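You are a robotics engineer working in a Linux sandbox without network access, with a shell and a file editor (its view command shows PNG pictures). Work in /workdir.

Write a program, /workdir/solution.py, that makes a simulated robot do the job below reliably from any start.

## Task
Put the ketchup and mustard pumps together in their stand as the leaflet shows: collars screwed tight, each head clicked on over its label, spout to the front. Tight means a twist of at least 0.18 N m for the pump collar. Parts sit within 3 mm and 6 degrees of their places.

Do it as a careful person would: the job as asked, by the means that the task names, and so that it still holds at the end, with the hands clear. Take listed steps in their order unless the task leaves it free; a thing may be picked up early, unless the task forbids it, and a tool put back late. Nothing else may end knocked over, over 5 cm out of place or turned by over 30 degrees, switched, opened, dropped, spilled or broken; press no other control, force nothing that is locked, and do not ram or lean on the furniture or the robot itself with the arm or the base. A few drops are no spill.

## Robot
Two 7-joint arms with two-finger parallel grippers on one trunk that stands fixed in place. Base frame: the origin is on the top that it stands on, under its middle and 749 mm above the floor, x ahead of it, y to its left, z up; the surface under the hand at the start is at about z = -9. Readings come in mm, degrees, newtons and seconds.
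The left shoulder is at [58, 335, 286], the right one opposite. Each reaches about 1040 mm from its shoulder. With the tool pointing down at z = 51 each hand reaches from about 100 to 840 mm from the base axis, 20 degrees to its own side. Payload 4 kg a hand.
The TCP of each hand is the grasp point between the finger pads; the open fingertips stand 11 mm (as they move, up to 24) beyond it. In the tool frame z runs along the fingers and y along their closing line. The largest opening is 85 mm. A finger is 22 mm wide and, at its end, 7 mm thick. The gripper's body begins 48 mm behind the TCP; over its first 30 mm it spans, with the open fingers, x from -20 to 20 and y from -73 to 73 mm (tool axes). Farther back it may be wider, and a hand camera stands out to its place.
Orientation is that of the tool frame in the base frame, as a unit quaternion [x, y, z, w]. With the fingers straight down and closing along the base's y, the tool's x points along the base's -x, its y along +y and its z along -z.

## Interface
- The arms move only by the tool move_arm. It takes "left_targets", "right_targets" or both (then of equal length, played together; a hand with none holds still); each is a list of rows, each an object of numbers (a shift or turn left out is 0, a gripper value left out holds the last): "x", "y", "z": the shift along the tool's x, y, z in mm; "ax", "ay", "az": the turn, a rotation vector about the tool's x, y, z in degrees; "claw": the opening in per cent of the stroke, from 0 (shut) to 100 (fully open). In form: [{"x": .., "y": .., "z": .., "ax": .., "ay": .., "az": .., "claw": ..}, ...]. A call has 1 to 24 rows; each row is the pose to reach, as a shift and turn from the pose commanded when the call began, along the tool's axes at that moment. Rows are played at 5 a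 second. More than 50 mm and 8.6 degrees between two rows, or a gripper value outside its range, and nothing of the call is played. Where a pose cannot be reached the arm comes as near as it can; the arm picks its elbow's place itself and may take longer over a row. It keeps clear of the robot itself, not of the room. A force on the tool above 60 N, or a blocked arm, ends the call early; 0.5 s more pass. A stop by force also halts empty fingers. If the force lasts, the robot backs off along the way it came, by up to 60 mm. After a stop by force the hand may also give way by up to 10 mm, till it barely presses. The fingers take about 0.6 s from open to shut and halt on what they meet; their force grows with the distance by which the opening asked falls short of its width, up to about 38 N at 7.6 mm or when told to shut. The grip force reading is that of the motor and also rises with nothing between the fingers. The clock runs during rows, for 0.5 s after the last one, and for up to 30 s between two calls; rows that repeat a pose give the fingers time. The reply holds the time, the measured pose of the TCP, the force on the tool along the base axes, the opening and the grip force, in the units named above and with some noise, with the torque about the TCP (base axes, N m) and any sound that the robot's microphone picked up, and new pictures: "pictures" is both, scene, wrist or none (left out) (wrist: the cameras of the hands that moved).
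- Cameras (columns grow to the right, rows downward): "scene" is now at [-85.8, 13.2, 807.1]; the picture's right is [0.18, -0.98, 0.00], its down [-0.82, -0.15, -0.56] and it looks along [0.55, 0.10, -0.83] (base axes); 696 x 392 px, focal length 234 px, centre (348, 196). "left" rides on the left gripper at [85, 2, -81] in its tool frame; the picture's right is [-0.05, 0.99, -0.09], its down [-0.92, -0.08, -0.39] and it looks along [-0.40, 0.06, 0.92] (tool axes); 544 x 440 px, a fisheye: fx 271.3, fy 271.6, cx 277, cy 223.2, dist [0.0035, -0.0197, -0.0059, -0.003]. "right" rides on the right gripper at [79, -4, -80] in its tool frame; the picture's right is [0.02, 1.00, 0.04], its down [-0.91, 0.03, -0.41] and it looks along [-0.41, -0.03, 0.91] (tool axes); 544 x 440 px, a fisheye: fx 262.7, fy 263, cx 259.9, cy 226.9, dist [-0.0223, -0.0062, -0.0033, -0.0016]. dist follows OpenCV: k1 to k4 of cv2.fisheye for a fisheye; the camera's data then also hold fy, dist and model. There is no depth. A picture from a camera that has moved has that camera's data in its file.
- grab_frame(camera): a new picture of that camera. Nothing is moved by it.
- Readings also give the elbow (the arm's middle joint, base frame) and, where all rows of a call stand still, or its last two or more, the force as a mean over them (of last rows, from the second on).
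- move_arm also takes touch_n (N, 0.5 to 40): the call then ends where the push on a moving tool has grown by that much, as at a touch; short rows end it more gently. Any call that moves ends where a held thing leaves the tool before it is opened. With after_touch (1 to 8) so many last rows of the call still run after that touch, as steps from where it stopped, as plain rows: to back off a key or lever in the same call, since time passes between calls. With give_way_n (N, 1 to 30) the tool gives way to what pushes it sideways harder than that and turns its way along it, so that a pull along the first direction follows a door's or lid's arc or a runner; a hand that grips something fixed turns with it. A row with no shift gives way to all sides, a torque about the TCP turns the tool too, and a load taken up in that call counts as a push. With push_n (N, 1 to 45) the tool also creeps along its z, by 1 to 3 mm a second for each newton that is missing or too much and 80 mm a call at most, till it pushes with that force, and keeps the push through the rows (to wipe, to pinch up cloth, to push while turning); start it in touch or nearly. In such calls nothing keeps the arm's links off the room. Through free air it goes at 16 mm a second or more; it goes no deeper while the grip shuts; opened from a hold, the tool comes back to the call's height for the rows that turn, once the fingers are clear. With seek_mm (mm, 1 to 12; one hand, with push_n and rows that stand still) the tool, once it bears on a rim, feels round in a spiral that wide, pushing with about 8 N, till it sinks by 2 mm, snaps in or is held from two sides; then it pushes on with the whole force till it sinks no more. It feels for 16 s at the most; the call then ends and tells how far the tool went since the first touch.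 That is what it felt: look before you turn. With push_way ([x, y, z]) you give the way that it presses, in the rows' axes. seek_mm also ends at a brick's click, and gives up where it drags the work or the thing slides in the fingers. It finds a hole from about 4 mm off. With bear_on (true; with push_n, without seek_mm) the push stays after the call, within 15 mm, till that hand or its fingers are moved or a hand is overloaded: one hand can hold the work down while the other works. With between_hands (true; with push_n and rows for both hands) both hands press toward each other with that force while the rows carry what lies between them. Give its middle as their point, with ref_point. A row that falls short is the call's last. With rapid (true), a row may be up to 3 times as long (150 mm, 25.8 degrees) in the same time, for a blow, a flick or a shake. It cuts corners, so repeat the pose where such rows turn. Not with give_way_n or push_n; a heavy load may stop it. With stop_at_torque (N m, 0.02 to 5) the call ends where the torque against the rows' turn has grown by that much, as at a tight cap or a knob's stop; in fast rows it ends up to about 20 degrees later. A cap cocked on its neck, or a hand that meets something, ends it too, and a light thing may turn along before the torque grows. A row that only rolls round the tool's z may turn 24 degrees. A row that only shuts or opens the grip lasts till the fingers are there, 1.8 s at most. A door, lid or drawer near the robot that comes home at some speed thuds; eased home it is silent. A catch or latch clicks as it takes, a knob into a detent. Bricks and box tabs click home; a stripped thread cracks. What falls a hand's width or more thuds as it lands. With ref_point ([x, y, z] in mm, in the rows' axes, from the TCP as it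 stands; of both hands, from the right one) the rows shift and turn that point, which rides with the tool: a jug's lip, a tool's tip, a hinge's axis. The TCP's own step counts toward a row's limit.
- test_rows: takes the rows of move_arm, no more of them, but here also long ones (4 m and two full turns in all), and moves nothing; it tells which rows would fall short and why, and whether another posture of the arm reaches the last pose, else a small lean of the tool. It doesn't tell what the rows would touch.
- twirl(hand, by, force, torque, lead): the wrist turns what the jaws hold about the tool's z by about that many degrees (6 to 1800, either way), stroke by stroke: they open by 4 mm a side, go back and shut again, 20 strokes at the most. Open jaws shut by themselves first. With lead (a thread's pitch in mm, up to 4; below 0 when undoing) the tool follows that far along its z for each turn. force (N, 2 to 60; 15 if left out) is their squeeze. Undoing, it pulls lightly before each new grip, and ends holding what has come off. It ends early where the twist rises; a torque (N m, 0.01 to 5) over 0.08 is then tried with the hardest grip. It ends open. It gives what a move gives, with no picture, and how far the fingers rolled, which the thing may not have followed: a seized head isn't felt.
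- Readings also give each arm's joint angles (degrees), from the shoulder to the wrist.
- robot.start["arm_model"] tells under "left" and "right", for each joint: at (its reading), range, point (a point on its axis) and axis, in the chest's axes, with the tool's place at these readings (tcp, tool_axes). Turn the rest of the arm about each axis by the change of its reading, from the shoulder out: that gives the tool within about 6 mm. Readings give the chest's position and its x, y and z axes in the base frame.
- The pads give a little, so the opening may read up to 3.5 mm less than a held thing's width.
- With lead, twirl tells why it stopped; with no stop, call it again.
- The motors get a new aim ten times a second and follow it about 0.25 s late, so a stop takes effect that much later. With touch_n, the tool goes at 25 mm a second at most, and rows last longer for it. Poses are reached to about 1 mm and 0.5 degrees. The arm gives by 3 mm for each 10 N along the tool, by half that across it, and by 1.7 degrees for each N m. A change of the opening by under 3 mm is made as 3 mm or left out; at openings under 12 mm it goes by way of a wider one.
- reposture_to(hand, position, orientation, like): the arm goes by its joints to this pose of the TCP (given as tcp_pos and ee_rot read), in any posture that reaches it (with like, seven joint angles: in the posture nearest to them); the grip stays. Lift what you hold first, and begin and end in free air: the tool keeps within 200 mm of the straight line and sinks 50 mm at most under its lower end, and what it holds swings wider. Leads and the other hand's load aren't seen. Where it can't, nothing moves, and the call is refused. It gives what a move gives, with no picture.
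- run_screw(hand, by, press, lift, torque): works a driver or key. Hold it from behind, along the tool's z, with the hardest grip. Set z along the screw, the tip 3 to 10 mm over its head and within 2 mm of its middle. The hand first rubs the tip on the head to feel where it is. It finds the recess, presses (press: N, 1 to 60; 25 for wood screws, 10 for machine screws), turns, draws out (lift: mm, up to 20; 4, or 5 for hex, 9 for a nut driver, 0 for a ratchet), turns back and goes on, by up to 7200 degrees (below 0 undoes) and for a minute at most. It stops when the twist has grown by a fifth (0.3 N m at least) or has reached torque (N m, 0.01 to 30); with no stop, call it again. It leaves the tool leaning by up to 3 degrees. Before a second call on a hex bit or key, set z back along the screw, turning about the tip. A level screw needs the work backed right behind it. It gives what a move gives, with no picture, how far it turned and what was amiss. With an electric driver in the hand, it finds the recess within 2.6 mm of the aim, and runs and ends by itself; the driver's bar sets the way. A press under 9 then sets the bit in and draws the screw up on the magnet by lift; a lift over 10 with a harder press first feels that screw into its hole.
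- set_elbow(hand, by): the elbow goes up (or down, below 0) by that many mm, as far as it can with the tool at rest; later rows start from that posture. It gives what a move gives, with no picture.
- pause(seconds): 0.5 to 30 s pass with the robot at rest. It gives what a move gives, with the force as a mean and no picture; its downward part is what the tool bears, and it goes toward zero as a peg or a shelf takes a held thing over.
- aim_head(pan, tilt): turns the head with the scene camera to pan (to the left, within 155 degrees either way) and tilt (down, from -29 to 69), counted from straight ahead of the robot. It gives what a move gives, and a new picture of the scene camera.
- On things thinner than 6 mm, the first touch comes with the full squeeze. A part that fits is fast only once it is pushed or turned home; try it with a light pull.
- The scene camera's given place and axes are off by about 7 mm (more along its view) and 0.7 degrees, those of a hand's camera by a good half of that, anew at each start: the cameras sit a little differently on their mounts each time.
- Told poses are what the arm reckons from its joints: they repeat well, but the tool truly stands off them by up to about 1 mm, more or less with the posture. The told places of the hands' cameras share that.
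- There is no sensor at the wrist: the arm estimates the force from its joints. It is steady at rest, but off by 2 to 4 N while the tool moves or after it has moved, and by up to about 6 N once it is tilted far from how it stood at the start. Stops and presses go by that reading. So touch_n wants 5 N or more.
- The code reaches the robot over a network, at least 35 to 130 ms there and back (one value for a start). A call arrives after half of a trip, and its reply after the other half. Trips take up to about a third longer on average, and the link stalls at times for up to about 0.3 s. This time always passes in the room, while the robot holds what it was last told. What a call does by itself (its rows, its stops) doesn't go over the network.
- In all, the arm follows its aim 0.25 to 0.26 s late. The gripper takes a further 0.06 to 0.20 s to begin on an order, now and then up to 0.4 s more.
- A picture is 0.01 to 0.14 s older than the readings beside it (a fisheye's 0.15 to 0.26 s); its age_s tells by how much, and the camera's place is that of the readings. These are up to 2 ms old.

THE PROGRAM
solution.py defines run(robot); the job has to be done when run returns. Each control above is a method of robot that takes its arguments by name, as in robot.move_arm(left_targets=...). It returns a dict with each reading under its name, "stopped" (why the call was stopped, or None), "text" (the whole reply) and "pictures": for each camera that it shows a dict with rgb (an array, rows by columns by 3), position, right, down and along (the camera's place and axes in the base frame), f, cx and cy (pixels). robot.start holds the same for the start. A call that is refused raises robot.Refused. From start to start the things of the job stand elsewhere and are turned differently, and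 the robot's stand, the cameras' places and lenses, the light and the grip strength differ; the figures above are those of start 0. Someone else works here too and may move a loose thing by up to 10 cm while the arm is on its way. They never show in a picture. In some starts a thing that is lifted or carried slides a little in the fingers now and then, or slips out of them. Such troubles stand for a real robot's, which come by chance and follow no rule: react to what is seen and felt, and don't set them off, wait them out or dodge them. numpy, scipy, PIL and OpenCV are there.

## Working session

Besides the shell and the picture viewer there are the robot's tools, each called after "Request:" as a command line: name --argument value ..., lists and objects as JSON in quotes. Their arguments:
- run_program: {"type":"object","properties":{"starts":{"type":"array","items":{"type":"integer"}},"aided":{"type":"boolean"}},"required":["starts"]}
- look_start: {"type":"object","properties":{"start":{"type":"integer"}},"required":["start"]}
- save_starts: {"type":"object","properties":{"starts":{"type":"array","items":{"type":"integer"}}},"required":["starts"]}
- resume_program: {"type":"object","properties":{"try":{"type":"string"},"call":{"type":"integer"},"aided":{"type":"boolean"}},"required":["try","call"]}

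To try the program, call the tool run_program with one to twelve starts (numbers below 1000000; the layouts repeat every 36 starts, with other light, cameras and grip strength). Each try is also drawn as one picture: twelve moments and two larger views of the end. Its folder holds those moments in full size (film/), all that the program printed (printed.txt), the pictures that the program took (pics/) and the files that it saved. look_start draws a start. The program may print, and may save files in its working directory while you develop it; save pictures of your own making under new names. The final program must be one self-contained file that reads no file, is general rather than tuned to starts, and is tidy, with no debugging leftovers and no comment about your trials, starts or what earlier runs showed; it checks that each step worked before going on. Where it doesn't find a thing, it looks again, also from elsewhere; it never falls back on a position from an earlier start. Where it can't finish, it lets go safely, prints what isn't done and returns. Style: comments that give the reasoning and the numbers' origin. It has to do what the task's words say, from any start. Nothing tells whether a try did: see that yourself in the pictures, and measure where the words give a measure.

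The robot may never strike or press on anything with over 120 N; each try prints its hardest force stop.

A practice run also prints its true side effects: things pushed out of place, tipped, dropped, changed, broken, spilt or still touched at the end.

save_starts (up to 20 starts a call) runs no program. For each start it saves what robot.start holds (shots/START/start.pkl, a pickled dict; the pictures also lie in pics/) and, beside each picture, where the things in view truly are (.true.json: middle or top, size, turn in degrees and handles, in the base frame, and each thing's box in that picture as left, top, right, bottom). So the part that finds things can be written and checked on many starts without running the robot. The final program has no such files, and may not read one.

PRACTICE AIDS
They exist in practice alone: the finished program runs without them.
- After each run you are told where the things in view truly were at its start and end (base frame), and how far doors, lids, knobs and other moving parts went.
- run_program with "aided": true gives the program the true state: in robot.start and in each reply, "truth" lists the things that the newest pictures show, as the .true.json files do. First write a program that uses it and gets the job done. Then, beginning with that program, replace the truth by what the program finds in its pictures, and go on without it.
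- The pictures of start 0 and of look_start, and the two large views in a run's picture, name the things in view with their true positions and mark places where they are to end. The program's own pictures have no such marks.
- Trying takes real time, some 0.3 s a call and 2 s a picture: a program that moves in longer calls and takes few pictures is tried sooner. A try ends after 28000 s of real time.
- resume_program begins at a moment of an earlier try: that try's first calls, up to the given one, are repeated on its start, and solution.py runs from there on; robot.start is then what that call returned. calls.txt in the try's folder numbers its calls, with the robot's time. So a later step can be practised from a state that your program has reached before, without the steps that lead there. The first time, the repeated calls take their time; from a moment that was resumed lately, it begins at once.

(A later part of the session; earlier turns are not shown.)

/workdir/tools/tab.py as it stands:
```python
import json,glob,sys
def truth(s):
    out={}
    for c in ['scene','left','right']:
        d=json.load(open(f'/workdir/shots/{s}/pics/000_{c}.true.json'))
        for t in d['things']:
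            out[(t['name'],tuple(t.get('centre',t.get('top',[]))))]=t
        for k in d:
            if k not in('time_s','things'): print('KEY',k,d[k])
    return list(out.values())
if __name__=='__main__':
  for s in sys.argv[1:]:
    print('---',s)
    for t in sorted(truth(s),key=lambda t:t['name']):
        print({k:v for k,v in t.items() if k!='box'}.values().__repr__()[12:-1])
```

```bash
cd /workdir; ls runs/003_start1 runs/003_start1/*/; cat runs/003_start1/calls.txt | cut -c1-400; tail -n +2 runs/003_start1/printed.txt | cut -c1-900 | head -40
```

```text
runs/003_start1:
calls.txt
film
film.png
pics
printed.txt
solution.py

runs/003_start1/film/:
00_0s.png
01_6s.png
02_6s.png
03_10s.png
04_10s.png
05_15s.png
06_15s.png
07_21s.png
08_21s.png
09_26s.png
10_26s.png
11_28s.png

runs/003_start1/pics/:
000_left.json
000_left.png
000_right.json
000_right.png
000_scene.json
000_scene.png
005_left.json
005_left.png
005_scene.json
005_scene.png
006_left.json
006_left.png
007_left.json
007_left.png
008_left.json
008_left.png
009_left.json
009_left.png
011_left.json
011_left.png
012_left.json
012_left.png
015_left.json
015_left.png
016_left.json
016_left.png
018_left.json
018_left.png
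1 1.4 s move_arm
2 5.5 s move_arm
3 6.6 s move_arm
4 9.9 s move_arm
5 10.8 s move_arm
6 11.6 s move_arm
7 13.5 s move_arm
8 15.2 s move_arm
9 17.0 s move_arm
10 18.6 s move_arm
11 20.9 s move_arm
12 24.5 s move_arm
13 26.1 s move_arm
14 28.1 s move_arm
 right t 5.5 p [ 448.9 -586.7  419. ] err [-1.1 63.3 -1. ] aerr [-0.1 -0.3 -0.2] w 85.3 F [-2.   1.2 -0.4] T [-0.2  -0.4  -0.06] q [-65.9  47.  -99.4  57.6  54.6 117.4 175.4]
 left t 9.9 p [550.3   2.1 293.2] err [-20.9 320.2  43.2] aerr [20.9  6.2 78.4] w 85.3 F [ 0.2 -1.5  0.4] T [ 0.24 -0.07 -0.15] q [   6.6   78.  -131.2   56.9   90.1  117.4  175.1]
t: 9.9
left_tcp_pos: [550.3, 2.1, 293.2]
left_ee_rot: [0.536, 0.83, -0.145, 0.042]
left_ft_force: [0.2, -1.5, 0.4]
left_ft_torque: [0.24, -0.07, -0.15]
left_width: 85.3
left_grasp_force: 0.0
left_joint angles: [6.6, 78.0, -131.2, 56.9, 90.1, 117.4, 175.1]
left_elbow: [470.0, 297.9, 377.9]
left hand out of reach, approached as far as the arm can: row 9 (row 9: joint 6, 7 at its end (1 is at the shoulder); short by 11.0 mm and 3.0 degrees)
right_tcp_pos: [448.7, -585.6, 419.1]
right_ee_rot: [0.002, 1.0, 0.0, 0.004]
right_ft_force: [0.1, 0.6, -0.5]
right_ft_torque: [-0.11, -0.21, -0.03]
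right_width: 85.3
right_grasp_force: 0.1
right_joint angles: [-65.9, 46.9, -99.4, 57.7, 54.5, 117.4, 175.3]
right_elbow: [171.9, -612.1, 578.0]
left joints allow a turn about the tool's z of: [0.0, -350.0]
chest position: [0.1, 0.0, 285.9]
chest axes: [[1.0, 0.0, 0.0], [0.0, 1.0, 0.0], [0.0, 0.0, 1.0]]
head pan, tilt: [-0.2, 56.7]
{'stopped': None, 't': 9.9, 'left_tcp_pos': [550.3, 2.1, 293.2], 'left_ee_rot': [0.536, 0.83, -0.145, 0.042], 'left_ft_force': [0.2, -1.5, 0.4], 'left_ft_torque': [0.24, -0.07, -0.15], 'left_width': 85.3, 'left_grasp_force': 0.0, 'left_joint angles': [6.6, 78.0, -131.2, 56.9, 90.1, 117.4, 175.1], 'left_elbow': [470.0, 297.9, 377.9], 'left hand out of reach, approached as far as the arm can': 'row 9 (row 9: joint 6, 7 at its end (1 is at the shoulder); short by 11.0 mm and 3.0 degrees)', 'right_tcp_pos': [448.7, -585.6, 419.1], 'right_ee_rot': [0.002, 1.0, 0.0, 0.004], 'right_ft_force': [0.1, 0.6, -0.5], 'right_ft_torque': [-0.11, -0.21, -0.03], 'right_width': 85.3, 'right_grasp_force': 0.1, 'right_joint angles': [-65.9, 46.9, -99.4, 57.7, 54.5, 117.4, 175.3], 'right_elbow': [171.9, -612.1, 578.0], "left joints allow a turn about the tool's z of": [0.0, -350.0], 'chest position': [0.1, 0.
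 left t 10.8 p [553.8   2.2 285.9] err [-24.9 445.4 125.9] aerr [15.6  7.8 79.3] w 85.3 F [-0.4 -0.9 -0.3] T [ 0.1  -0.07 -0.07] q [   6.3   78.5 -130.6   57.1   90.2  116.7  175.6]
 left t 11.6 p [5.537e+02 2.000e-01 2.887e+02] err [  9.  464.6  48.7] aerr [15.7  7.8 79.7] w 85.3 F [-0.1 -0.5  0.2] T [ 0.11  0.02 -0.11] q [   7.    78.6 -131.7   56.6   91.4  117.5  175.2]
 left t 13.5 p [420.5   2.7 241.1] err [-99.9 352.6  81.1] aerr [15.7  7.9 79.7] w 85.3 F [-0.5 -1.1  0.5] T [ 0.24 -0.12 -0.18] q [  -3.8   75.9 -116.7   90.2   70.4   98.8  150.7]
 left t 15.2 p [455.4 -42.8 310.1] err [-31.  328.3  70.1] aerr [15.8  7.9 79.7] w 85.3 F [-0.3 -0.8  0.7] T [ 0.21 -0.16 -0.06] q [   4.8   69.2 -116.1   70.    70.2  104.4  159.4]
 left t 17.0 p [321.5 -40.  262.1] err [-140.6  216.6  102.1] aerr [15.6  7.9 79.7] w 85.3 F [-0.3 -0.5 -0.2] T [0.09 0.17 0.01] q [   4.    70.2 -116.9   97.4   66.6   94.9  134.4]
 left t 18.6 p [355.7 -85.8 331.2] err [-72.5 192.   91.2] aerr [15.8  7.9 79.7] w 85.3 F [-1.   0.  -0.1] T [ 0.05 -0.2  -0.01] q [  11.2   64.8 -116.2   77.6   66.2  101.5  144.1]
 left t 24.5 p [ 80.1  62.2 407.6] err [-448.8   33.7  180.6] aerr [15.7  7.7 79.4] w 85.3 F [ 1.1 -1.7  0.7] T [ 0.14  0.03 -0.15] q [   9.8   34.3 -108.8   88.3   16.7  101.3  118.2]
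 left t 26.1 p [ 41.1  97.  328.4] err [-509.4   47.7  191.4] aerr [15.7  7.5 79.4] w 85.3 F [-0.8 -1.7  1.6] T [ 0.34 -0.19 -0.15] q [   5.6   35.  -112.2  107.3   16.2   85.4  113.6]
 left t 28.1 p [126.4 -33.9 290.3] err [-309.    27.9  153.3] aerr [15.7  7.7 79.5] w 85.3 F [-0.9 -0.4  1.4] T [-0.09 -0.1  -0.02] q [ 24.5  45.7 -89.2  89.5  29.6  89.9 122.4]
```

View /workdir/runs/003_start1/film.png

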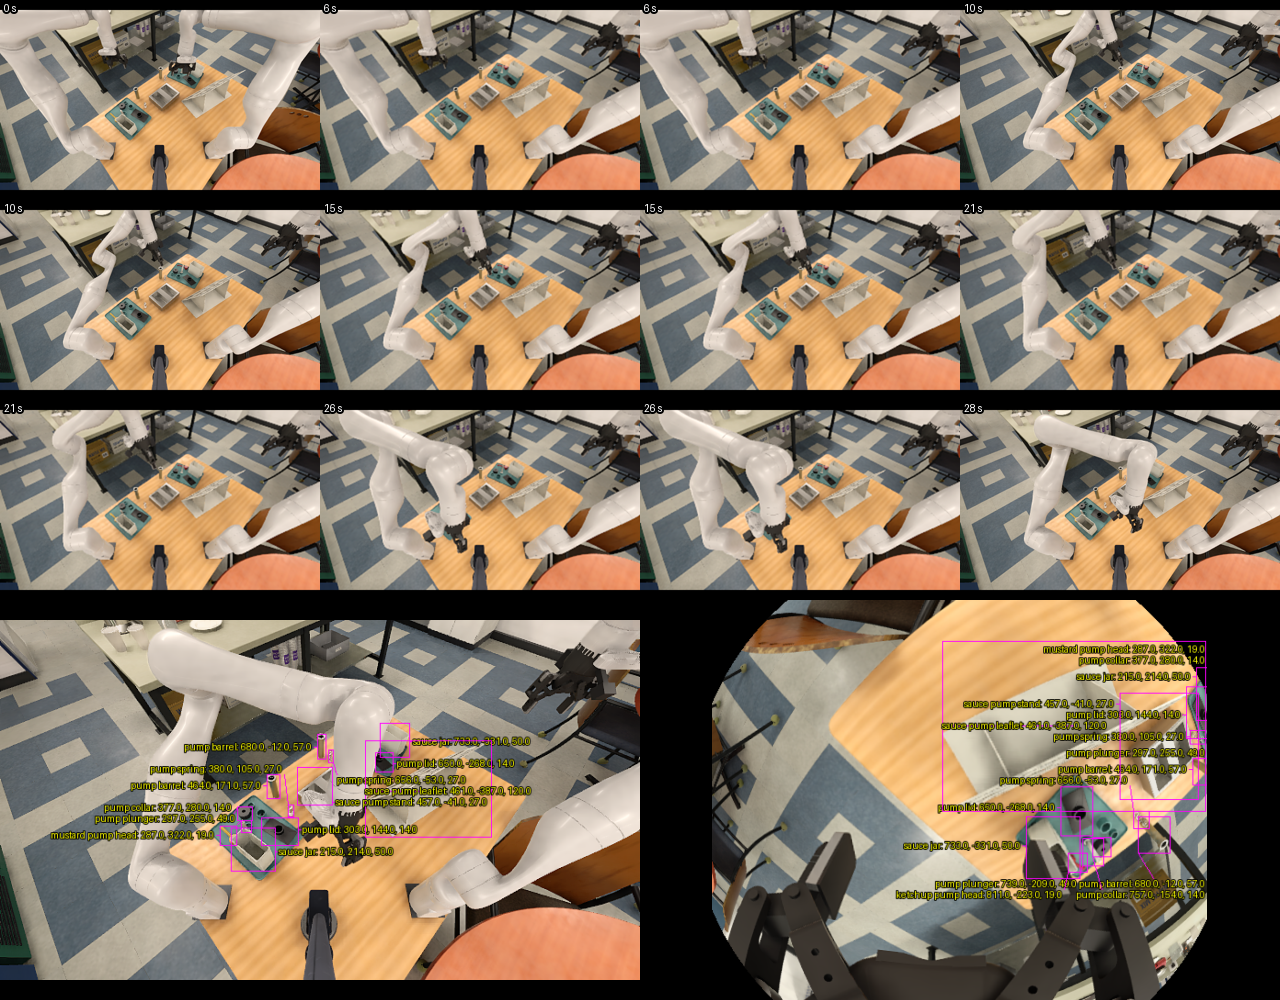

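```bash
cd /workdir; cat > tools/lib0.py <<'E'
import numpy as np, cv2, json, pickle
from scipy.spatial.transform import Rotation as Rot
np.set_printoptions(suppress=True,precision=2,linewidth=200)
def rz(deg): return Rot.from_euler('z',deg,degrees=True).as_matrix()
def ry(deg): return Rot.from_euler('y',deg,degrees=True).as_matrix()
def rx(deg): return Rot.from_euler('x',deg,degrees=True).as_matrix()
def wrap(a,about=0,period=360): return (a-about+period/2)%period-period/2+about
DOWN=np.diag([-1.,1,-1])
def down(yaw,pitch=0,roll=0): return rz(yaw)@DOWN@ry(pitch)@rx(roll)
def angles(R,about):
    y,p,r=Rot.from_matrix(R@DOWN).as_euler('ZYX',degrees=True)
    return np.array([wrap(y,about),p,-r])
class Arm:
    def __init__(s,robot,side):
        s.robot=robot; s.side=side; s.sg=1 if side=='left' else -1
        s.take(robot.start); s.cp=s.p.copy()
        s.ca=angles(s.R,s.home_yaw(s.p)-s.sg*s.q[6])
    def home_yaw(s,p): return 180+np.degrees(np.arctan2(p[1]-335*s.sg,p[0]-58))
    def take(s,r):
        s.r=r
        if s.side+'_tcp_pos' not in r: return r
        s.p=np.array(r[s.side+'_tcp_pos'],float); s.R=Rot.from_quat(r[s.side+'_ee_rot']).as_matrix()
        s.w=r[s.side+'_width']; s.F=np.array(r[s.side+'_ft_force']); s.T=np.array(r[s.side+'_ft_torque']); s.q=np.array(r[s.side+'_joint angles'])
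        return r
    def sync(s): s.cp=s.p.copy(); s.ca=angles(s.R,s.ca[0])
    def rows(s,rows,**k):
        return s.take(s.robot.move_arm(**{s.side+'_targets':rows},**k))
    def goto(s,p=None,yaw=None,pitch=None,roll=None,claw=None,step=40,astep=8,hold=0,**k):
        p=s.cp if p is None else np.array(p,float)
        a=np.array([s.ca[i] if v is None else v for i,v in enumerate((yaw,pitch,roll))],float)
        while True:
            d=p-s.cp; da=a-s.ca; R0=down(*s.ca)
            n=int(max(1,np.ceil(np.linalg.norm(d)/step),np.ceil(np.abs(da).sum()/astep)))
            m=min(n,22-hold)
            rows=[dict(zip(['x','y','z','ax','ay','az'],map(float,np.r_[R0.T@d*f,Rot.from_matrix(R0.T@down(*(s.ca+da*f))).as_rotvec(degrees=True)]))) for f in (np.arange(m)+1)/n]
            if claw is not None:
                for r in rows: r['claw']=claw
            last=m==n
            if last: rows+= [rows[-1]]*hold
            r=s.rows(rows,**{a:b for a,b in k.items() if last or a!='pictures'})
            odd=[(a,b) for a,b in r.items() if 'reach' in a]
            if r['stopped'] or odd:
                print('STOPPED',r['stopped'],odd); s.sync(); return r
            s.cp=s.cp+d*m/n; s.ca=s.ca+da*m/n
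            if last: return r
    def show(s,tag=''):
        std=('tcp_pos','ee_rot','ft_force','ft_torque','_width','grasp_force','joint angles','elbow','chest','head pan','pictures','text','truth','joints allow')
        ex={k:v for k,v in s.r.items() if k!='t' and v and not any(a in k for a in std)}
        print(tag,s.side[0],'t',s.r['t'],'p',s.p,'err',np.round(s.p-s.cp,1),'a',angles(s.R,s.ca[0]),'w',s.w,s.r[s.side+'_grasp_force'],'F',s.F,'T',s.T,'q',s.q.round(),ex)
E
cat tools/lib0.py > solution.py; cat >> solution.py <<'E'
def run(robot):
    L=Arm(robot,'left'); Rr=Arm(robot,'right')
    T={t['name']:t for t in robot.start['truth']}
    lf=T['sauce pump leaflet']; st=T['sauce pump stand']
    c=np.array(lf['centre']); yaw=lf['yaw']-90
    n=rz(yaw)[:,0]
    A=Rr
    A.goto([A.p[0],A.p[1],340])
    r=A.goto(c+n*130+[0,0,220],yaw+180,0,hold=2,pictures='both'); A.show()
    for u in (-100,0,100):
        for d,h in ((60,120),(100,40)):
            r=A.goto(c+n*(d)+[0,0,h]+rz(yaw)[:,1]*u,yaw+180,-20,hold=2,pictures='wrist'); A.show()
    A.goto(c+n*130+[0,0,200])
    s=np.array(st['centre']); yaw=st['yaw']-90; n=rz(yaw)[:,0]
    r=A.goto(s+[0,0,280]+n*100,yaw+180,0,hold=2,pictures='wrist'); A.show()
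    r=A.goto(s+[0,0,130]+n*110,yaw+180,0,hold=2,pictures='wrist'); A.show()
    r=A.goto(s+[0,0,110]-n*30,yaw+180,0,hold=2,pictures='wrist'); A.show()
    A.goto(s+[0,0,310]);A.goto([500,-400,340])
    A=L
    for p in ([330,230,200],[330,230,150],[260,200,150],[380,120,150]):
        A.goto(p,200,hold=2,pictures='wrist'); A.show()
E
```

```text
(no output)
```

Request:
run_program --starts '[1]' --aided true

```text
start 1: the program ran to its end; ended at 41 s after 19 calls; force stops 0; side effects: none; picture: runs/004_start1/film.png
truly, at the start (base frame, mm): sauce jar middle [733.0, -331.0, 50.0], turned 132.0 degrees; pump lid middle [650.0, -268.0, 14.0], turned 122.0 degrees; pump barrel middle [680.0, -12.0, 57.0], turned -133.0 degrees; pump spring middle [656.0, -53.0, 27.0], turned 55.0 degrees; pump plunger middle [739.0, -209.0, 49.0], turned 75.0 degrees; sauce jar middle [215.0, 214.0, 50.0], turned -38.0 degrees; pump lid middle [303.0, 144.0, 14.0], turned -32.0 degrees; pump barrel middle [464.0, 171.0, 57.0], turned 101.0 degrees; pump spring middle [380.0, 105.0, 27.0], turned 44.0 degrees; pump plunger middle [297.0, 255.0, 49.0], turned -20.0 degrees; pump collar middle [757.0, -154.0, 14.0], turned 111.0 degrees; ketchup pump head middle [811.0, -223.0, 19.0], turned 148.0 degrees; pump collar middle [377.0, 280.0, 14.0], turned -11.0 degrees; mustard pump head middle [287.0, 322.0, 19.0], turned 139.0 degrees; sauce pump stand middle [457.0, -41.0, 27.0], turned 134.0 degrees; sauce pump leaflet middle [461.0, -387.0, 120.0], turned 122.0 degrees
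truly, at the end (base frame, mm): sauce jar middle [733.0, -331.0, 50.0], turned 132.0 degrees; pump lid middle [650.0, -268.0, 14.0], turned 122.0 degrees; pump barrel middle [680.0, -12.0, 57.0], turned -133.0 degrees; pump spring middle [656.0, -53.0, 27.0], turned 55.0 degrees; pump plunger middle [739.0, -209.0, 49.0], turned 75.0 degrees; sauce jar middle [215.0, 214.0, 50.0], turned -38.0 degrees; pump lid middle [303.0, 144.0, 14.0], turned -32.0 degrees; pump barrel middle [464.0, 171.0, 57.0], turned 101.0 degrees; pump spring middle [380.0, 105.0, 27.0], turned 44.0 degrees; pump plunger middle [297.0, 255.0, 49.0], turned -20.0 degrees; pump collar middle [757.0, -154.0, 14.0], turned 111.0 degrees; ketchup pump head middle [811.0, -223.0, 19.0], turned 148.0 degrees; pump collar middle [377.0, 280.0, 14.0], turned -11.0 degrees; mustard pump head middle [287.0, 322.0, 19.0], turned 139.0 degrees; mustard pump tray middle [295.0, 227.0, 11.0], turned 139.0 degrees; sauce pump stand middle [457.0, -41.0, 27.0], turned 134.0 degrees
0.27, -0.42]}
 r t 12.8 p [ 545.8 -334.1  160.5] err [-0.  -0.1  0.5] a [212.03 -20.03  -0.12] w 85.3 0.0 F [-2.4 -0.2  1.5] T [ 0.12 -0.32 -0.02] q [ 5. 44. -1. 71. 10. 82. 24.] {'left_mean force': [-0.04, 0.06, 0.01], 'right_mean force': [-1.96, -0.2, 1.06]}
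 r t 14.7 p [ 458.3 -270.8  240.3] err [-0.6 -0.4  0.3] a [212.03 -20.03  -0.12] w 85.3 0.0 F [ 0.6 -0.1 -0.6] T [-0.19  0.24 -0.13] q [12. 30. -3. 82.  8. 87. 16.] {'left_mean force': [-0.01, 0.06, 0.0], 'right_mean force': [-0.01, -0.03, -0.08]}
 r t 16.4 p [ 492.6 -249.6  159.8] err [-0.2 -0.4 -0.2] a [212.03 -20.03  -0.12] w 85.3 0.1 F [-1.7  1.2  2.2] T [-0.17 -0.38  0.11] q [13. 40. -3. 81.  8. 79. 14.] {'left_mean force': [-0.06, 0.05, 0.02], 'right_mean force': [-1.16, 0.63, 1.52]}
 r t 20.9 p [528.3  28.3 306.6] err [-0.6 -0.2 -0.4] a [224.05   0.    -0.  ] w 85.3 0.0 F [-0.6  0.8 -0.3] T [-0.25 -0.29 -0.01] q [34. 41. -8. 47.  5. 92.  4.] {'left_mean force': [-0.05, 0.04, -0.02], 'right_mean force': [-0.32, 0.78, -0.09]}
 r t 22.7 p [535.6  35.2 156.6] err [-0.5 -0.2 -0.4] a [224.05   0.    -0.  ] w 85.3 0.1 F [1.2 0.7 0. ] T [-0.2   0.26  0.03] q [34. 47. -8. 64.  6. 70.  3.] {'left_mean force': [-0.09, 0.05, 0.0], 'right_mean force': [0.5, 0.64, -0.45]}
 r t 24.6 p [434.6 -62.4 137.1] err [-0.8 -0.6  0.1] a [224.05   0.    -0.  ] w 85.3 0.0 F [-0.6  2.5 -1.4] T [-0.21  0.15 -0.02] q [30. 32. -9. 98.  6. 51.  3.] {'left_mean force': [-0.05, 0.03, -0.02], 'right_mean force': [-0.36, 1.98, -0.93]}
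 l t 36.6 p [329.7 229.9 200.1] err [-0.3 -0.1  0.1] a [200.04  -0.04  -0.23] w 85.3 0.0 F [-0.1 -1.3  0.8] T [ 0.3  -0.04 -0.05] q [ -4.   7. -26. 122.   4.  52. -44.] {'left_mean force': [-0.25, -1.3, 0.66], 'right_mean force': [-0.48, 1.25, -1.38]}
 l t 38.1 p [329.3 229.5 150.2] err [-0.7 -0.5  0.2] a [200.04  -0.04  -0.23] w 85.3 0.1 F [-0.6 -1.5 -0.2] T [ 0.13  0.08 -0.02] q [ -3.  13. -27. 127.   9.  41. -50.] {'left_mean force': [-0.38, -1.46, -0.53], 'right_mean force': [-0.49, 1.25, -1.36]}
 l t 39.5 p [259.5 200.3 150. ] err [-0.5  0.3  0. ] a [200.04  -0.13  -0.09] w 85.3 0.1 F [-1.4 -1.8  0. ] T [ 0.32 -0.1   0.01] q [  4.   7. -31. 135.   6.  39. -59.] {'left_mean force': [-2.03, -1.82, -0.06], 'right_mean force': [-0.47, 1.23, -1.38]}
 l t 41.4 p [380.2 119.8 149.9] err [ 0.2 -0.2 -0.1] a [200.04  -0.04  -0.23] w 85.3 0.2 F [-1.8 -1.2  0.6] T [ 0.2  -0.17 -0.07] q [ 13.  24. -26. 111.  14.  48. -67.] {'left_mean force': [-1.41, -1.42, 0.49], 'right_mean force': [-0.51, 1.24, -1.34]}
```

```bash
cd /workdir; ls runs/004_start1/pics/*.png | xargs -n1 basename | tr '\n' ' '; cat > tools/mont.py <<'E'
import sys
from PIL import Image, ImageDraw
# mont.py out cols scale files...
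out,cols,sc=sys.argv[1],int(sys.argv[2]),float(sys.argv[3]); fs=sys.argv[4:]
ims=[Image.open(f).convert('RGB') for f in fs]
w=int(max(i.width for i in ims)*sc); h=int(max(i.height for i in ims)*sc)
W=Image.new('RGB',(w*cols,h*((len(ims)+cols-1)//cols)))
for k,(i,f) in enumerate(zip(ims,fs)):
    i=i.resize((int(i.width*sc),int(i.height*sc)),Image.LANCZOS); ImageDraw.Draw(i).text((2,2),f.split('/')[-1],fill=(255,255,0))
    W.paste(i,((k%cols)*w,(k//cols)*h))
W.save(out)
E
python3 tools/mont.py m.png 3 1.2 $(ls runs/004_start1/pics/*right.png | tail -n +3 | head -6)
```

```text
000_left.png 000_right.png 000_scene.png 002_right.png 002_scene.png 003_right.png 004_right.png 005_right.png 007_right.png 008_right.png 009_right.png 012_right.png 013_right.png 015_right.png 020_left.png 022_left.png 023_left.png 024_left.png 
```

View /workdir/m.png

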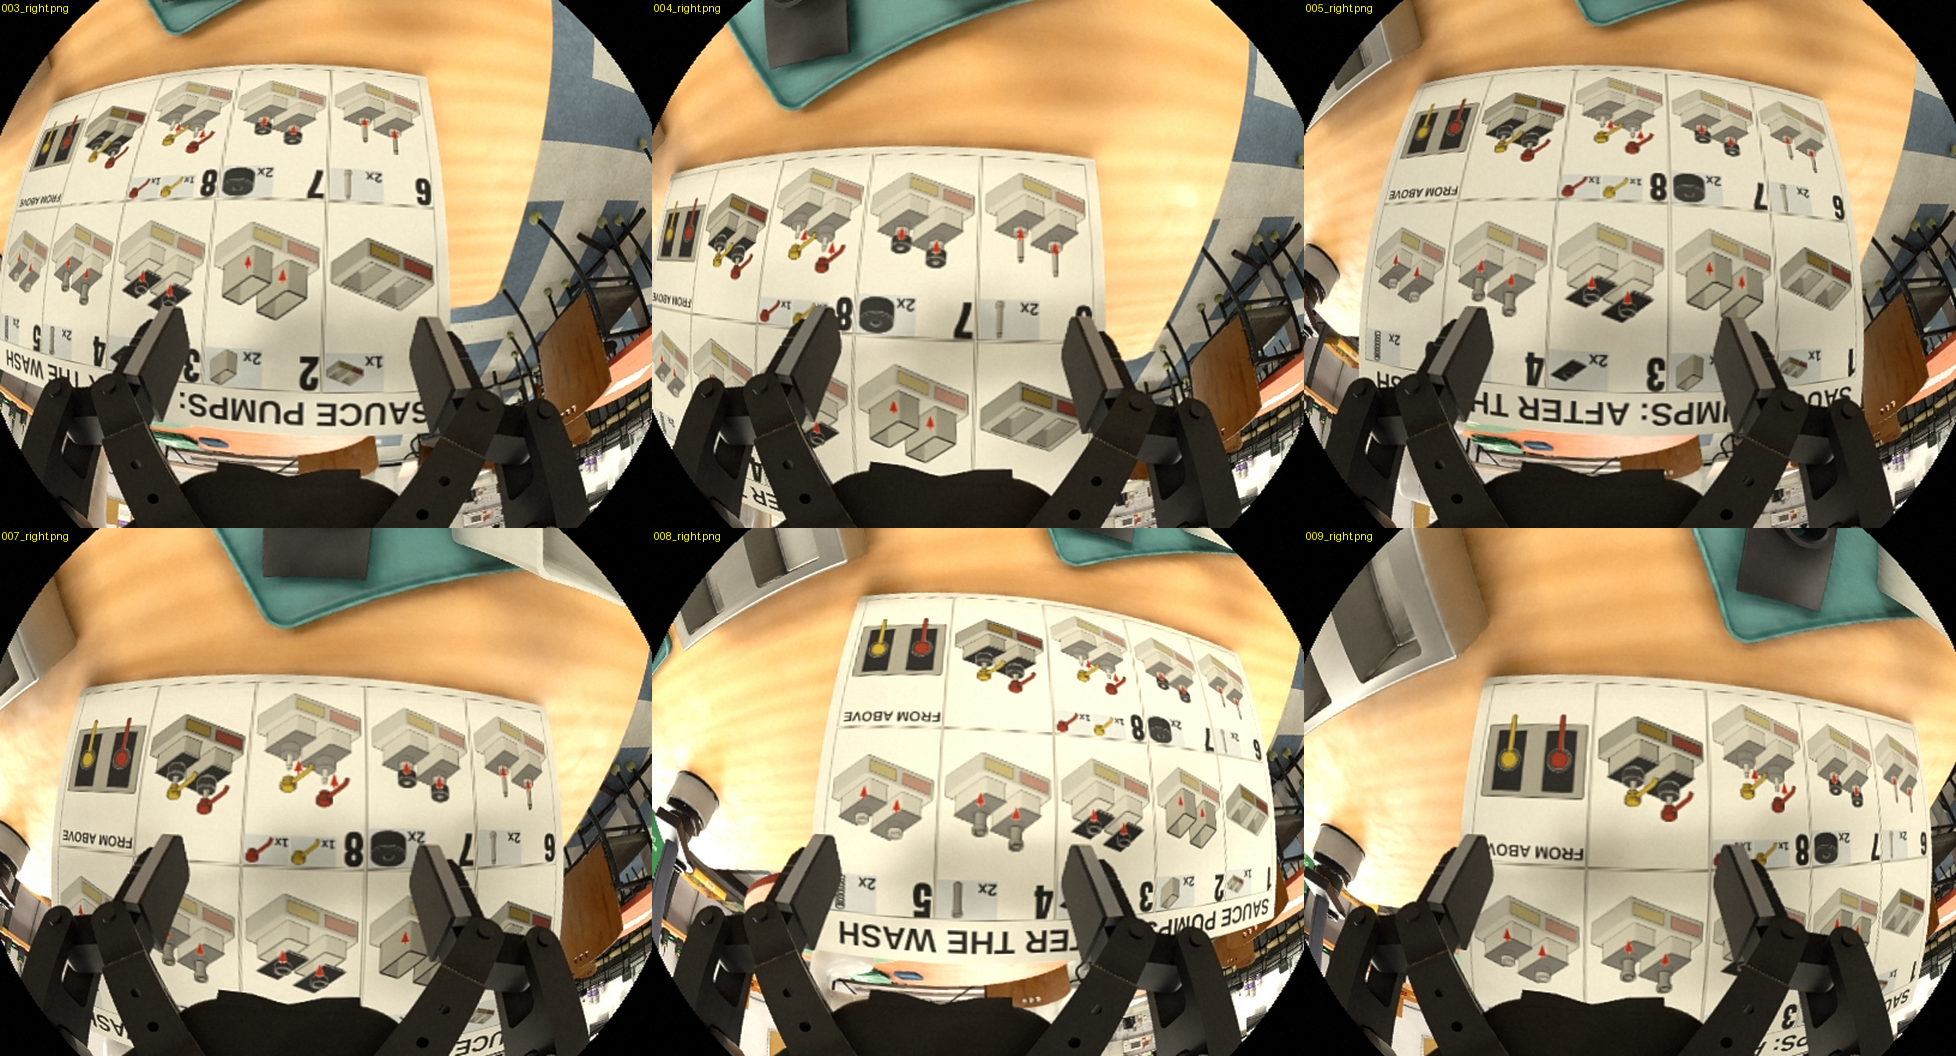

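```bash
cd /workdir; python3 -c "
from PIL import Image
P='runs/004_start1/pics/'
a=Image.open(P+'009_right.png').rotate(180).crop((20,60,420,330)).resize((1200,810),Image.LANCZOS)
b=Image.open(P+'005_right.png').rotate(180).crop((80,110,500,390)).resize((1200,800),Image.LANCZOS)
W=Image.new('RGB',(1200,1610)); W.paste(a,(0,0)); W.paste(b,(0,810)); W.save('m.png')
"; cd runs/004_start1/pics; python3 /workdir/tools/mont.py /workdir/m2.png 3 1.25 012_right.png 013_right.png 015_right.png 022_left.png 023_left.png 024_left.png
```

```text
(no output)
```

View /workdir/m.png

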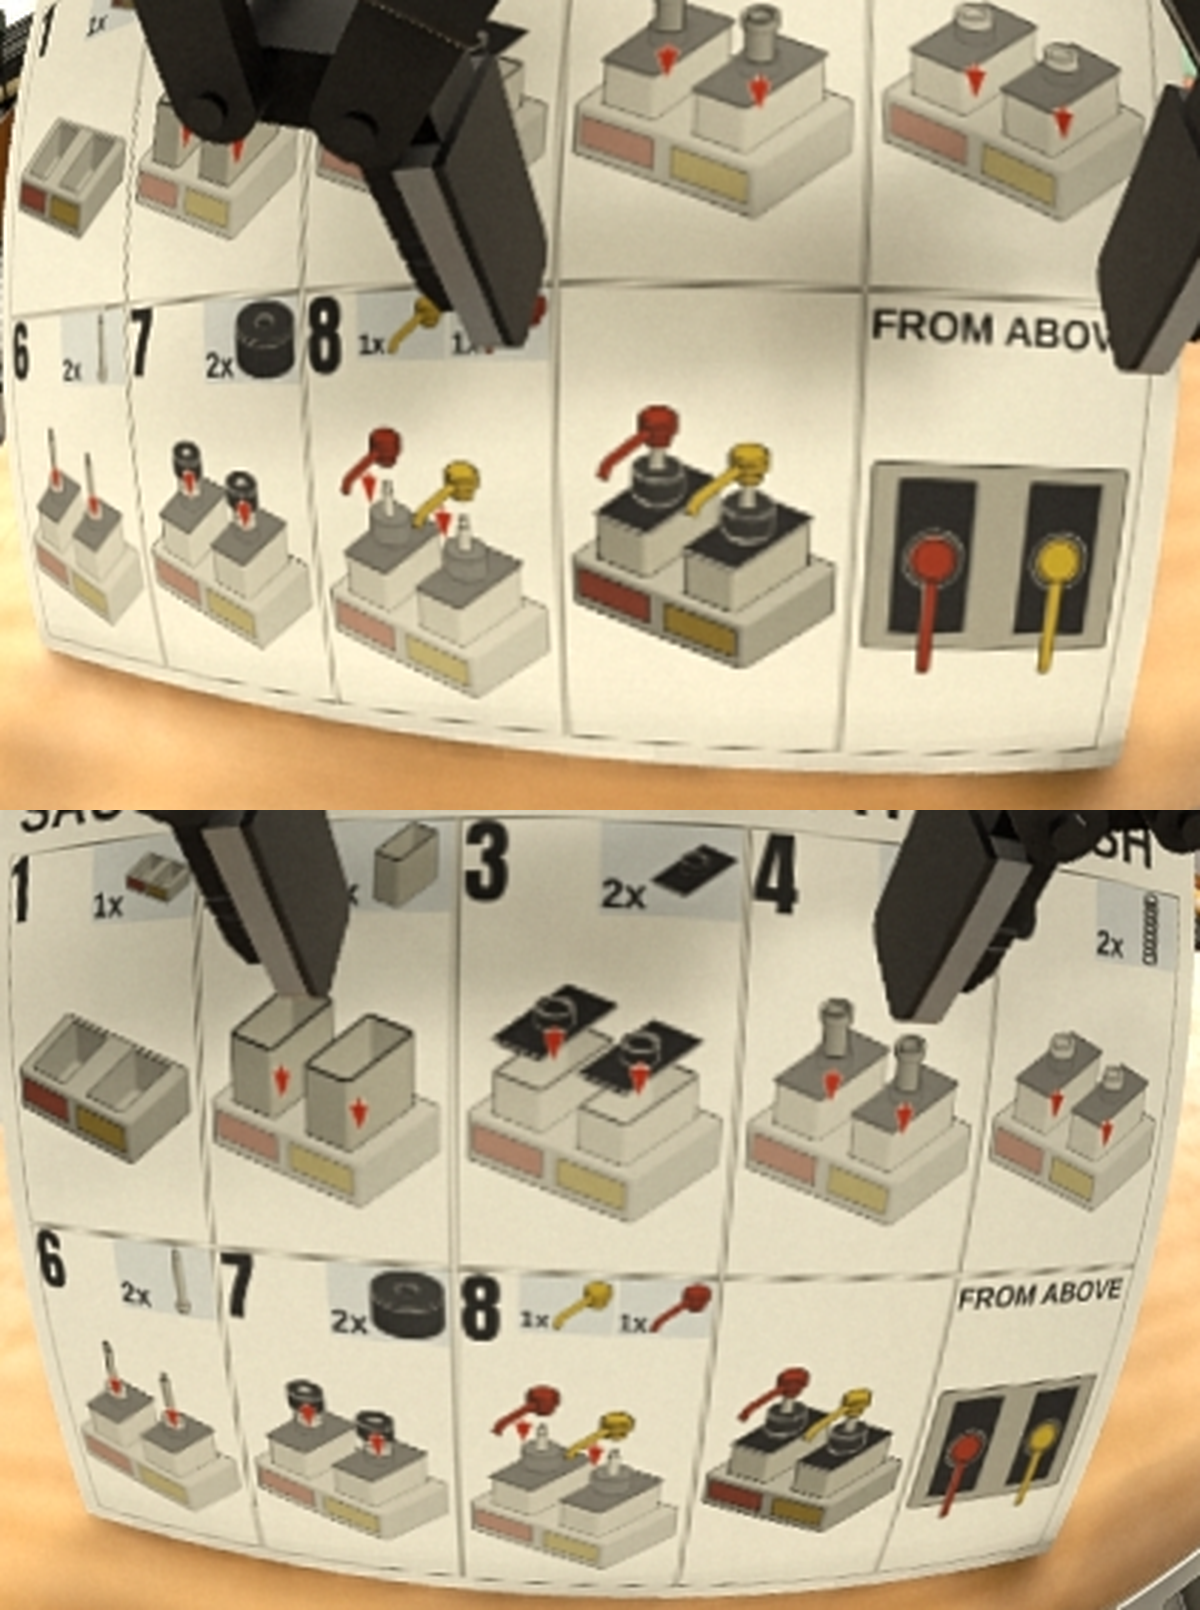

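View /workdir/m2.png

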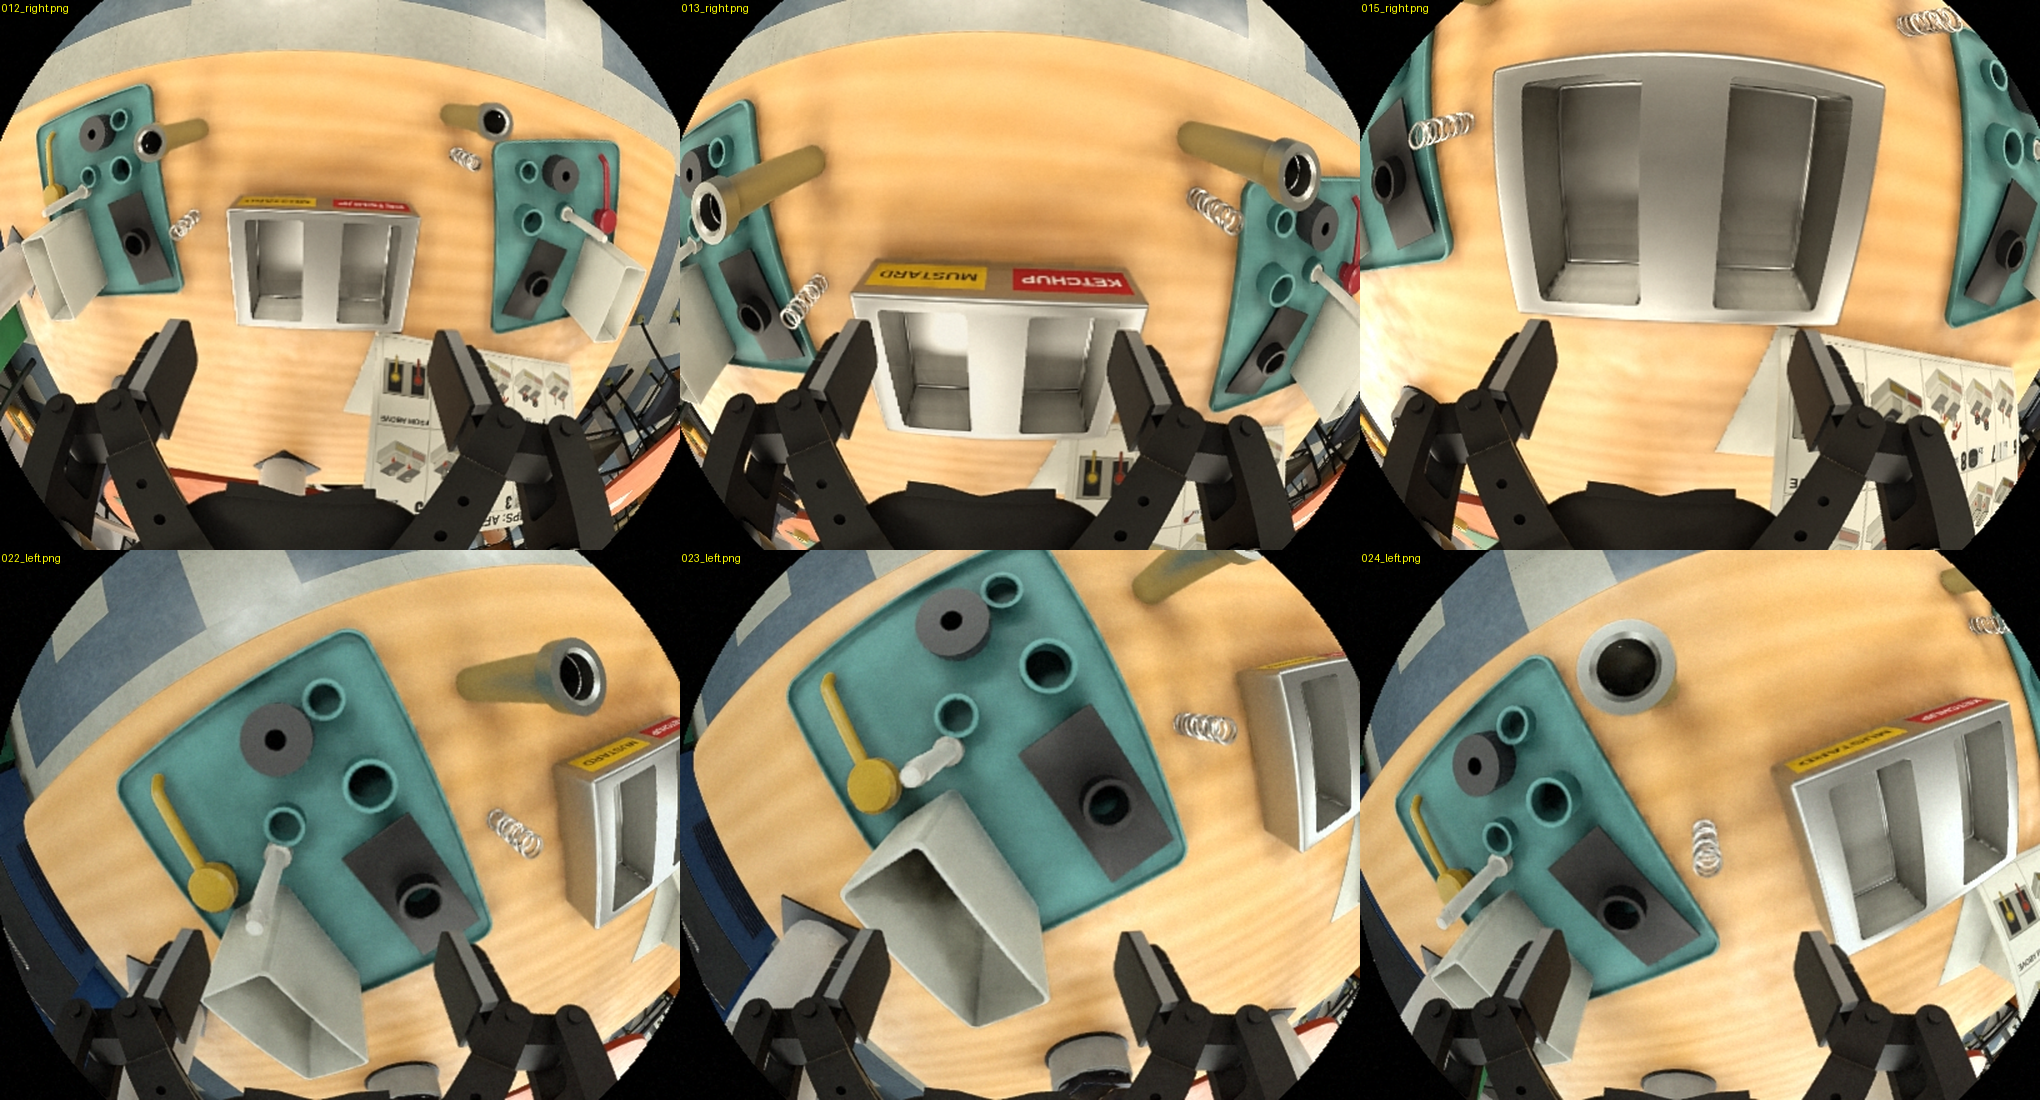

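Request:
save_starts --starts '[36,37,38,73,109]'

```text
shots/36: start.pkl, pics/000_scene.true.json, pics/000_right.true.json, pics/000_left.true.json
shots/37: start.pkl, pics/000_scene.true.json, pics/000_right.true.json, pics/000_left.true.json
shots/38: start.pkl, pics/000_scene.true.json, pics/000_right.true.json, pics/000_left.true.json
shots/73: start.pkl, pics/000_scene.true.json, pics/000_right.true.json, pics/000_left.true.json
shots/109: start.pkl, pics/000_scene.true.json, pics/000_right.true.json, pics/000_left.true.json
```

```bash
cd /workdir
python3 - <<'E'
import sys; sys.path.insert(0,'tools')
from tab import truth
import numpy as np, matplotlib
E
python3 - <<'E'
import sys; sys.path.insert(0,'/workdir/tools')
from tab import truth
import numpy as np, cv2, pickle
W=np.full((4*400,5*400,3),255,np.uint8)
for s in range(20):
    T=truth(s); im=np.full((400,400,3),255,np.uint8)
    def px(p): return (int(200-p[1]/3.8),int(340-p[0]/3.8))
    for y in(335,-335): cv2.circle(im,px((58,y)),12,(0,0,0),1); cv2.circle(im,px((58,y)),int(780/3.8),(200,200,200),1)
    cv2.circle(im,px((0,0)),10,(0,0,0),1)
    col={'jar':(128,128,128),'lid':(0,0,0),'barrel':(255,0,0),'spring':(255,0,255),'plunger':(0,160,0),'collar':(0,0,0),'ketchup pump head':(0,0,255),'mustard pump head':(0,200,220),'stand':(255,128,0),'leaflet':(180,180,180),'tray':(160,160,0)}
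    for t in T:
        c=[v for k,v in col.items() if k in t['name']][0]
        a=np.radians(t['yaw']); u=np.array([np.cos(a),np.sin(a)])*t['size'][0]/2; v=np.array([-np.sin(a),np.cos(a)])*t['size'][1]/2; p=np.array(t['centre'][:2])
        cv2.polylines(im,[np.array([px(p+u+v),px(p+u-v),px(p-u-v),px(p-u+v)])],True,c,1,cv2.LINE_AA)
        if t['tilt']>5: print(s,t)
    d=pickle.load(open(f'/workdir/shots/{s}/start.pkl','rb'))
    st=[t for t in T if 'stand' in t['name']]; ba=[t for t in T if 'barrel' in t['name']][0]
    print(s,len(T),'scale',ba['size'][2]/120,'z',min(t['foot_top_z'][0] for t in T),st and (st[0]['centre'],st[0]['yaw']),d['left_tcp_pos'],d['right_tcp_pos'],d['head pan, tilt'],round(d['pictures']['scene']['f']))
    cv2.putText(im,str(s),(5,20),0,.6,(0,0,0))
    W[s//5*400:s//5*400+400,s%5*400:s%5*400+400]=im
cv2.imwrite('/workdir/m.png',W)
E
```

```text
0 16 scale 1.0 z -9.0 [] [494.3, 225.7, 261.1] [440.3, -611.6, 299.9] [10.1, 56.2] 234
1 16 scale 1.0166666666666666 z -3.0 ([457.0, -41.0, 27.0], 134.0) [532.9, 270.2, 265.4] [441.7, -128.8, 290.1] [-0.2, 56.7] 263
2 16 scale 1.0166666666666666 z -9.0 [] [410.9, 355.2, 356.6] [376.1, -17.2, 301.4] [12.8, 51.6] 238
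3 16 scale 0.9583333333333334 z -6.0 ([428.0, -89.0, 22.0], 133.0) [435.3, 147.3, 347.9] [471.3, -271.2, 270.8] [12.1, 61.2] 320
4 16 scale 0.9583333333333334 z -9.0 [] [426.1, 460.4, 279.4] [376.1, -3.6, 359.4] [7.6, 54.1] 249
5 16 scale 1.0166666666666666 z -4.0 ([416.0, -77.0, 26.0], 139.0) [438.9, 136.2, 312.6] [402.0, -223.1, 280.8] [4.1, 58.9] 268
6 16 scale 0.95 z 0.0 ([486.0, 6.0, 28.0], 94.0) [449.8, 305.6, 323.4] [440.7, -130.9, 331.6] [0.4, 53.6] 325
7 16 scale 0.9416666666666667 z -7.0 ([444.0, -65.0, 22.0], 139.0) [436.3, 143.8, 327.2] [420.3, -185.4, 318.5] [21.3, 59.6] 268
8 16 scale 0.9666666666666667 z -7.0 ([460.0, -43.0, 22.0], 133.0) [441.3, 128.6, 343.5] [480.9, -253.5, 337.0] [7.9, 59.1] 284
9 16 scale 0.95 z -8.0 ([494.0, 176.0, 21.0], 90.0) [497.6, 481.3, 309.0] [376.2, 10.3, 261.7] [17.1, 53.9] 256
10 16 scale 1.0 z -8.0 ([411.0, -81.0, 22.0], 129.0) [516.0, 170.1, 254.1] [478.8, -257.4, 260.2] [5.3, 59.0] 234
11 16 scale 0.95 z -2.0 ([406.0, -68.0, 27.0], 123.0) [412.9, 202.7, 359.2] [431.3, -159.5, 281.6] [-0.5, 59.1] 294
12 16 scale 1.0166666666666666 z -8.0 ([407.0, -37.0, 22.0], 136.0) [489.1, 236.5, 287.3] [364.5, -92.7, 337.6] [2.7, 58.8] 321
13 16 scale 0.9916666666666667 z -7.0 ([497.0, 28.0, 22.0], 91.0) [402.1, 223.6, 315.8] [439.4, -135.6, 340.2] [-2.2, 52.3] 307
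14 16 scale 0.9416666666666667 z -10.0 ([465.0, -12.0, 18.0], 141.0) [456.2, 295.5, 273.5] [509.7, -190.4, 251.1] [1.8, 55.9] 312
15 16 scale 0.9833333333333333 z -3.0 ([434.0, -73.0, 27.0], 135.0) [421.2, 182.1, 357.9] [482.8, -249.4, 329.3] [4.2, 56.6] 255
16 16 scale 0.975 z -6.0 ([423.0, -60.0, 23.0], 132.0) [473.0, 267.3, 324.8] [492.0, -230.7, 284.9] [10.5, 59.7] 249
17 16 scale 0.9666666666666667 z -4.0 ([479.0, 190.0, 24.0], 90.0) [476.9, 454.1, 340.5] [373.9, 42.0, 275.1] [16.0, 53.1] 304
18 16 scale 0.9583333333333334 z -7.0 [] [401.1, 537.6, 330.6] [373.8, 38.8, 255.1] [17.1, 54.4] 234
19 16 scale 0.975 z -3.0 ([428.0, -25.0, 26.0], 135.0) [402.5, 222.4, 324.3] [494.9, -227.1, 291.2] [2.7, 56.7] 266Traceback (most recent call last):
  File "<stdin>", line 3, in <module>
ModuleNotFoundError: No module named 'matplotlib'
```

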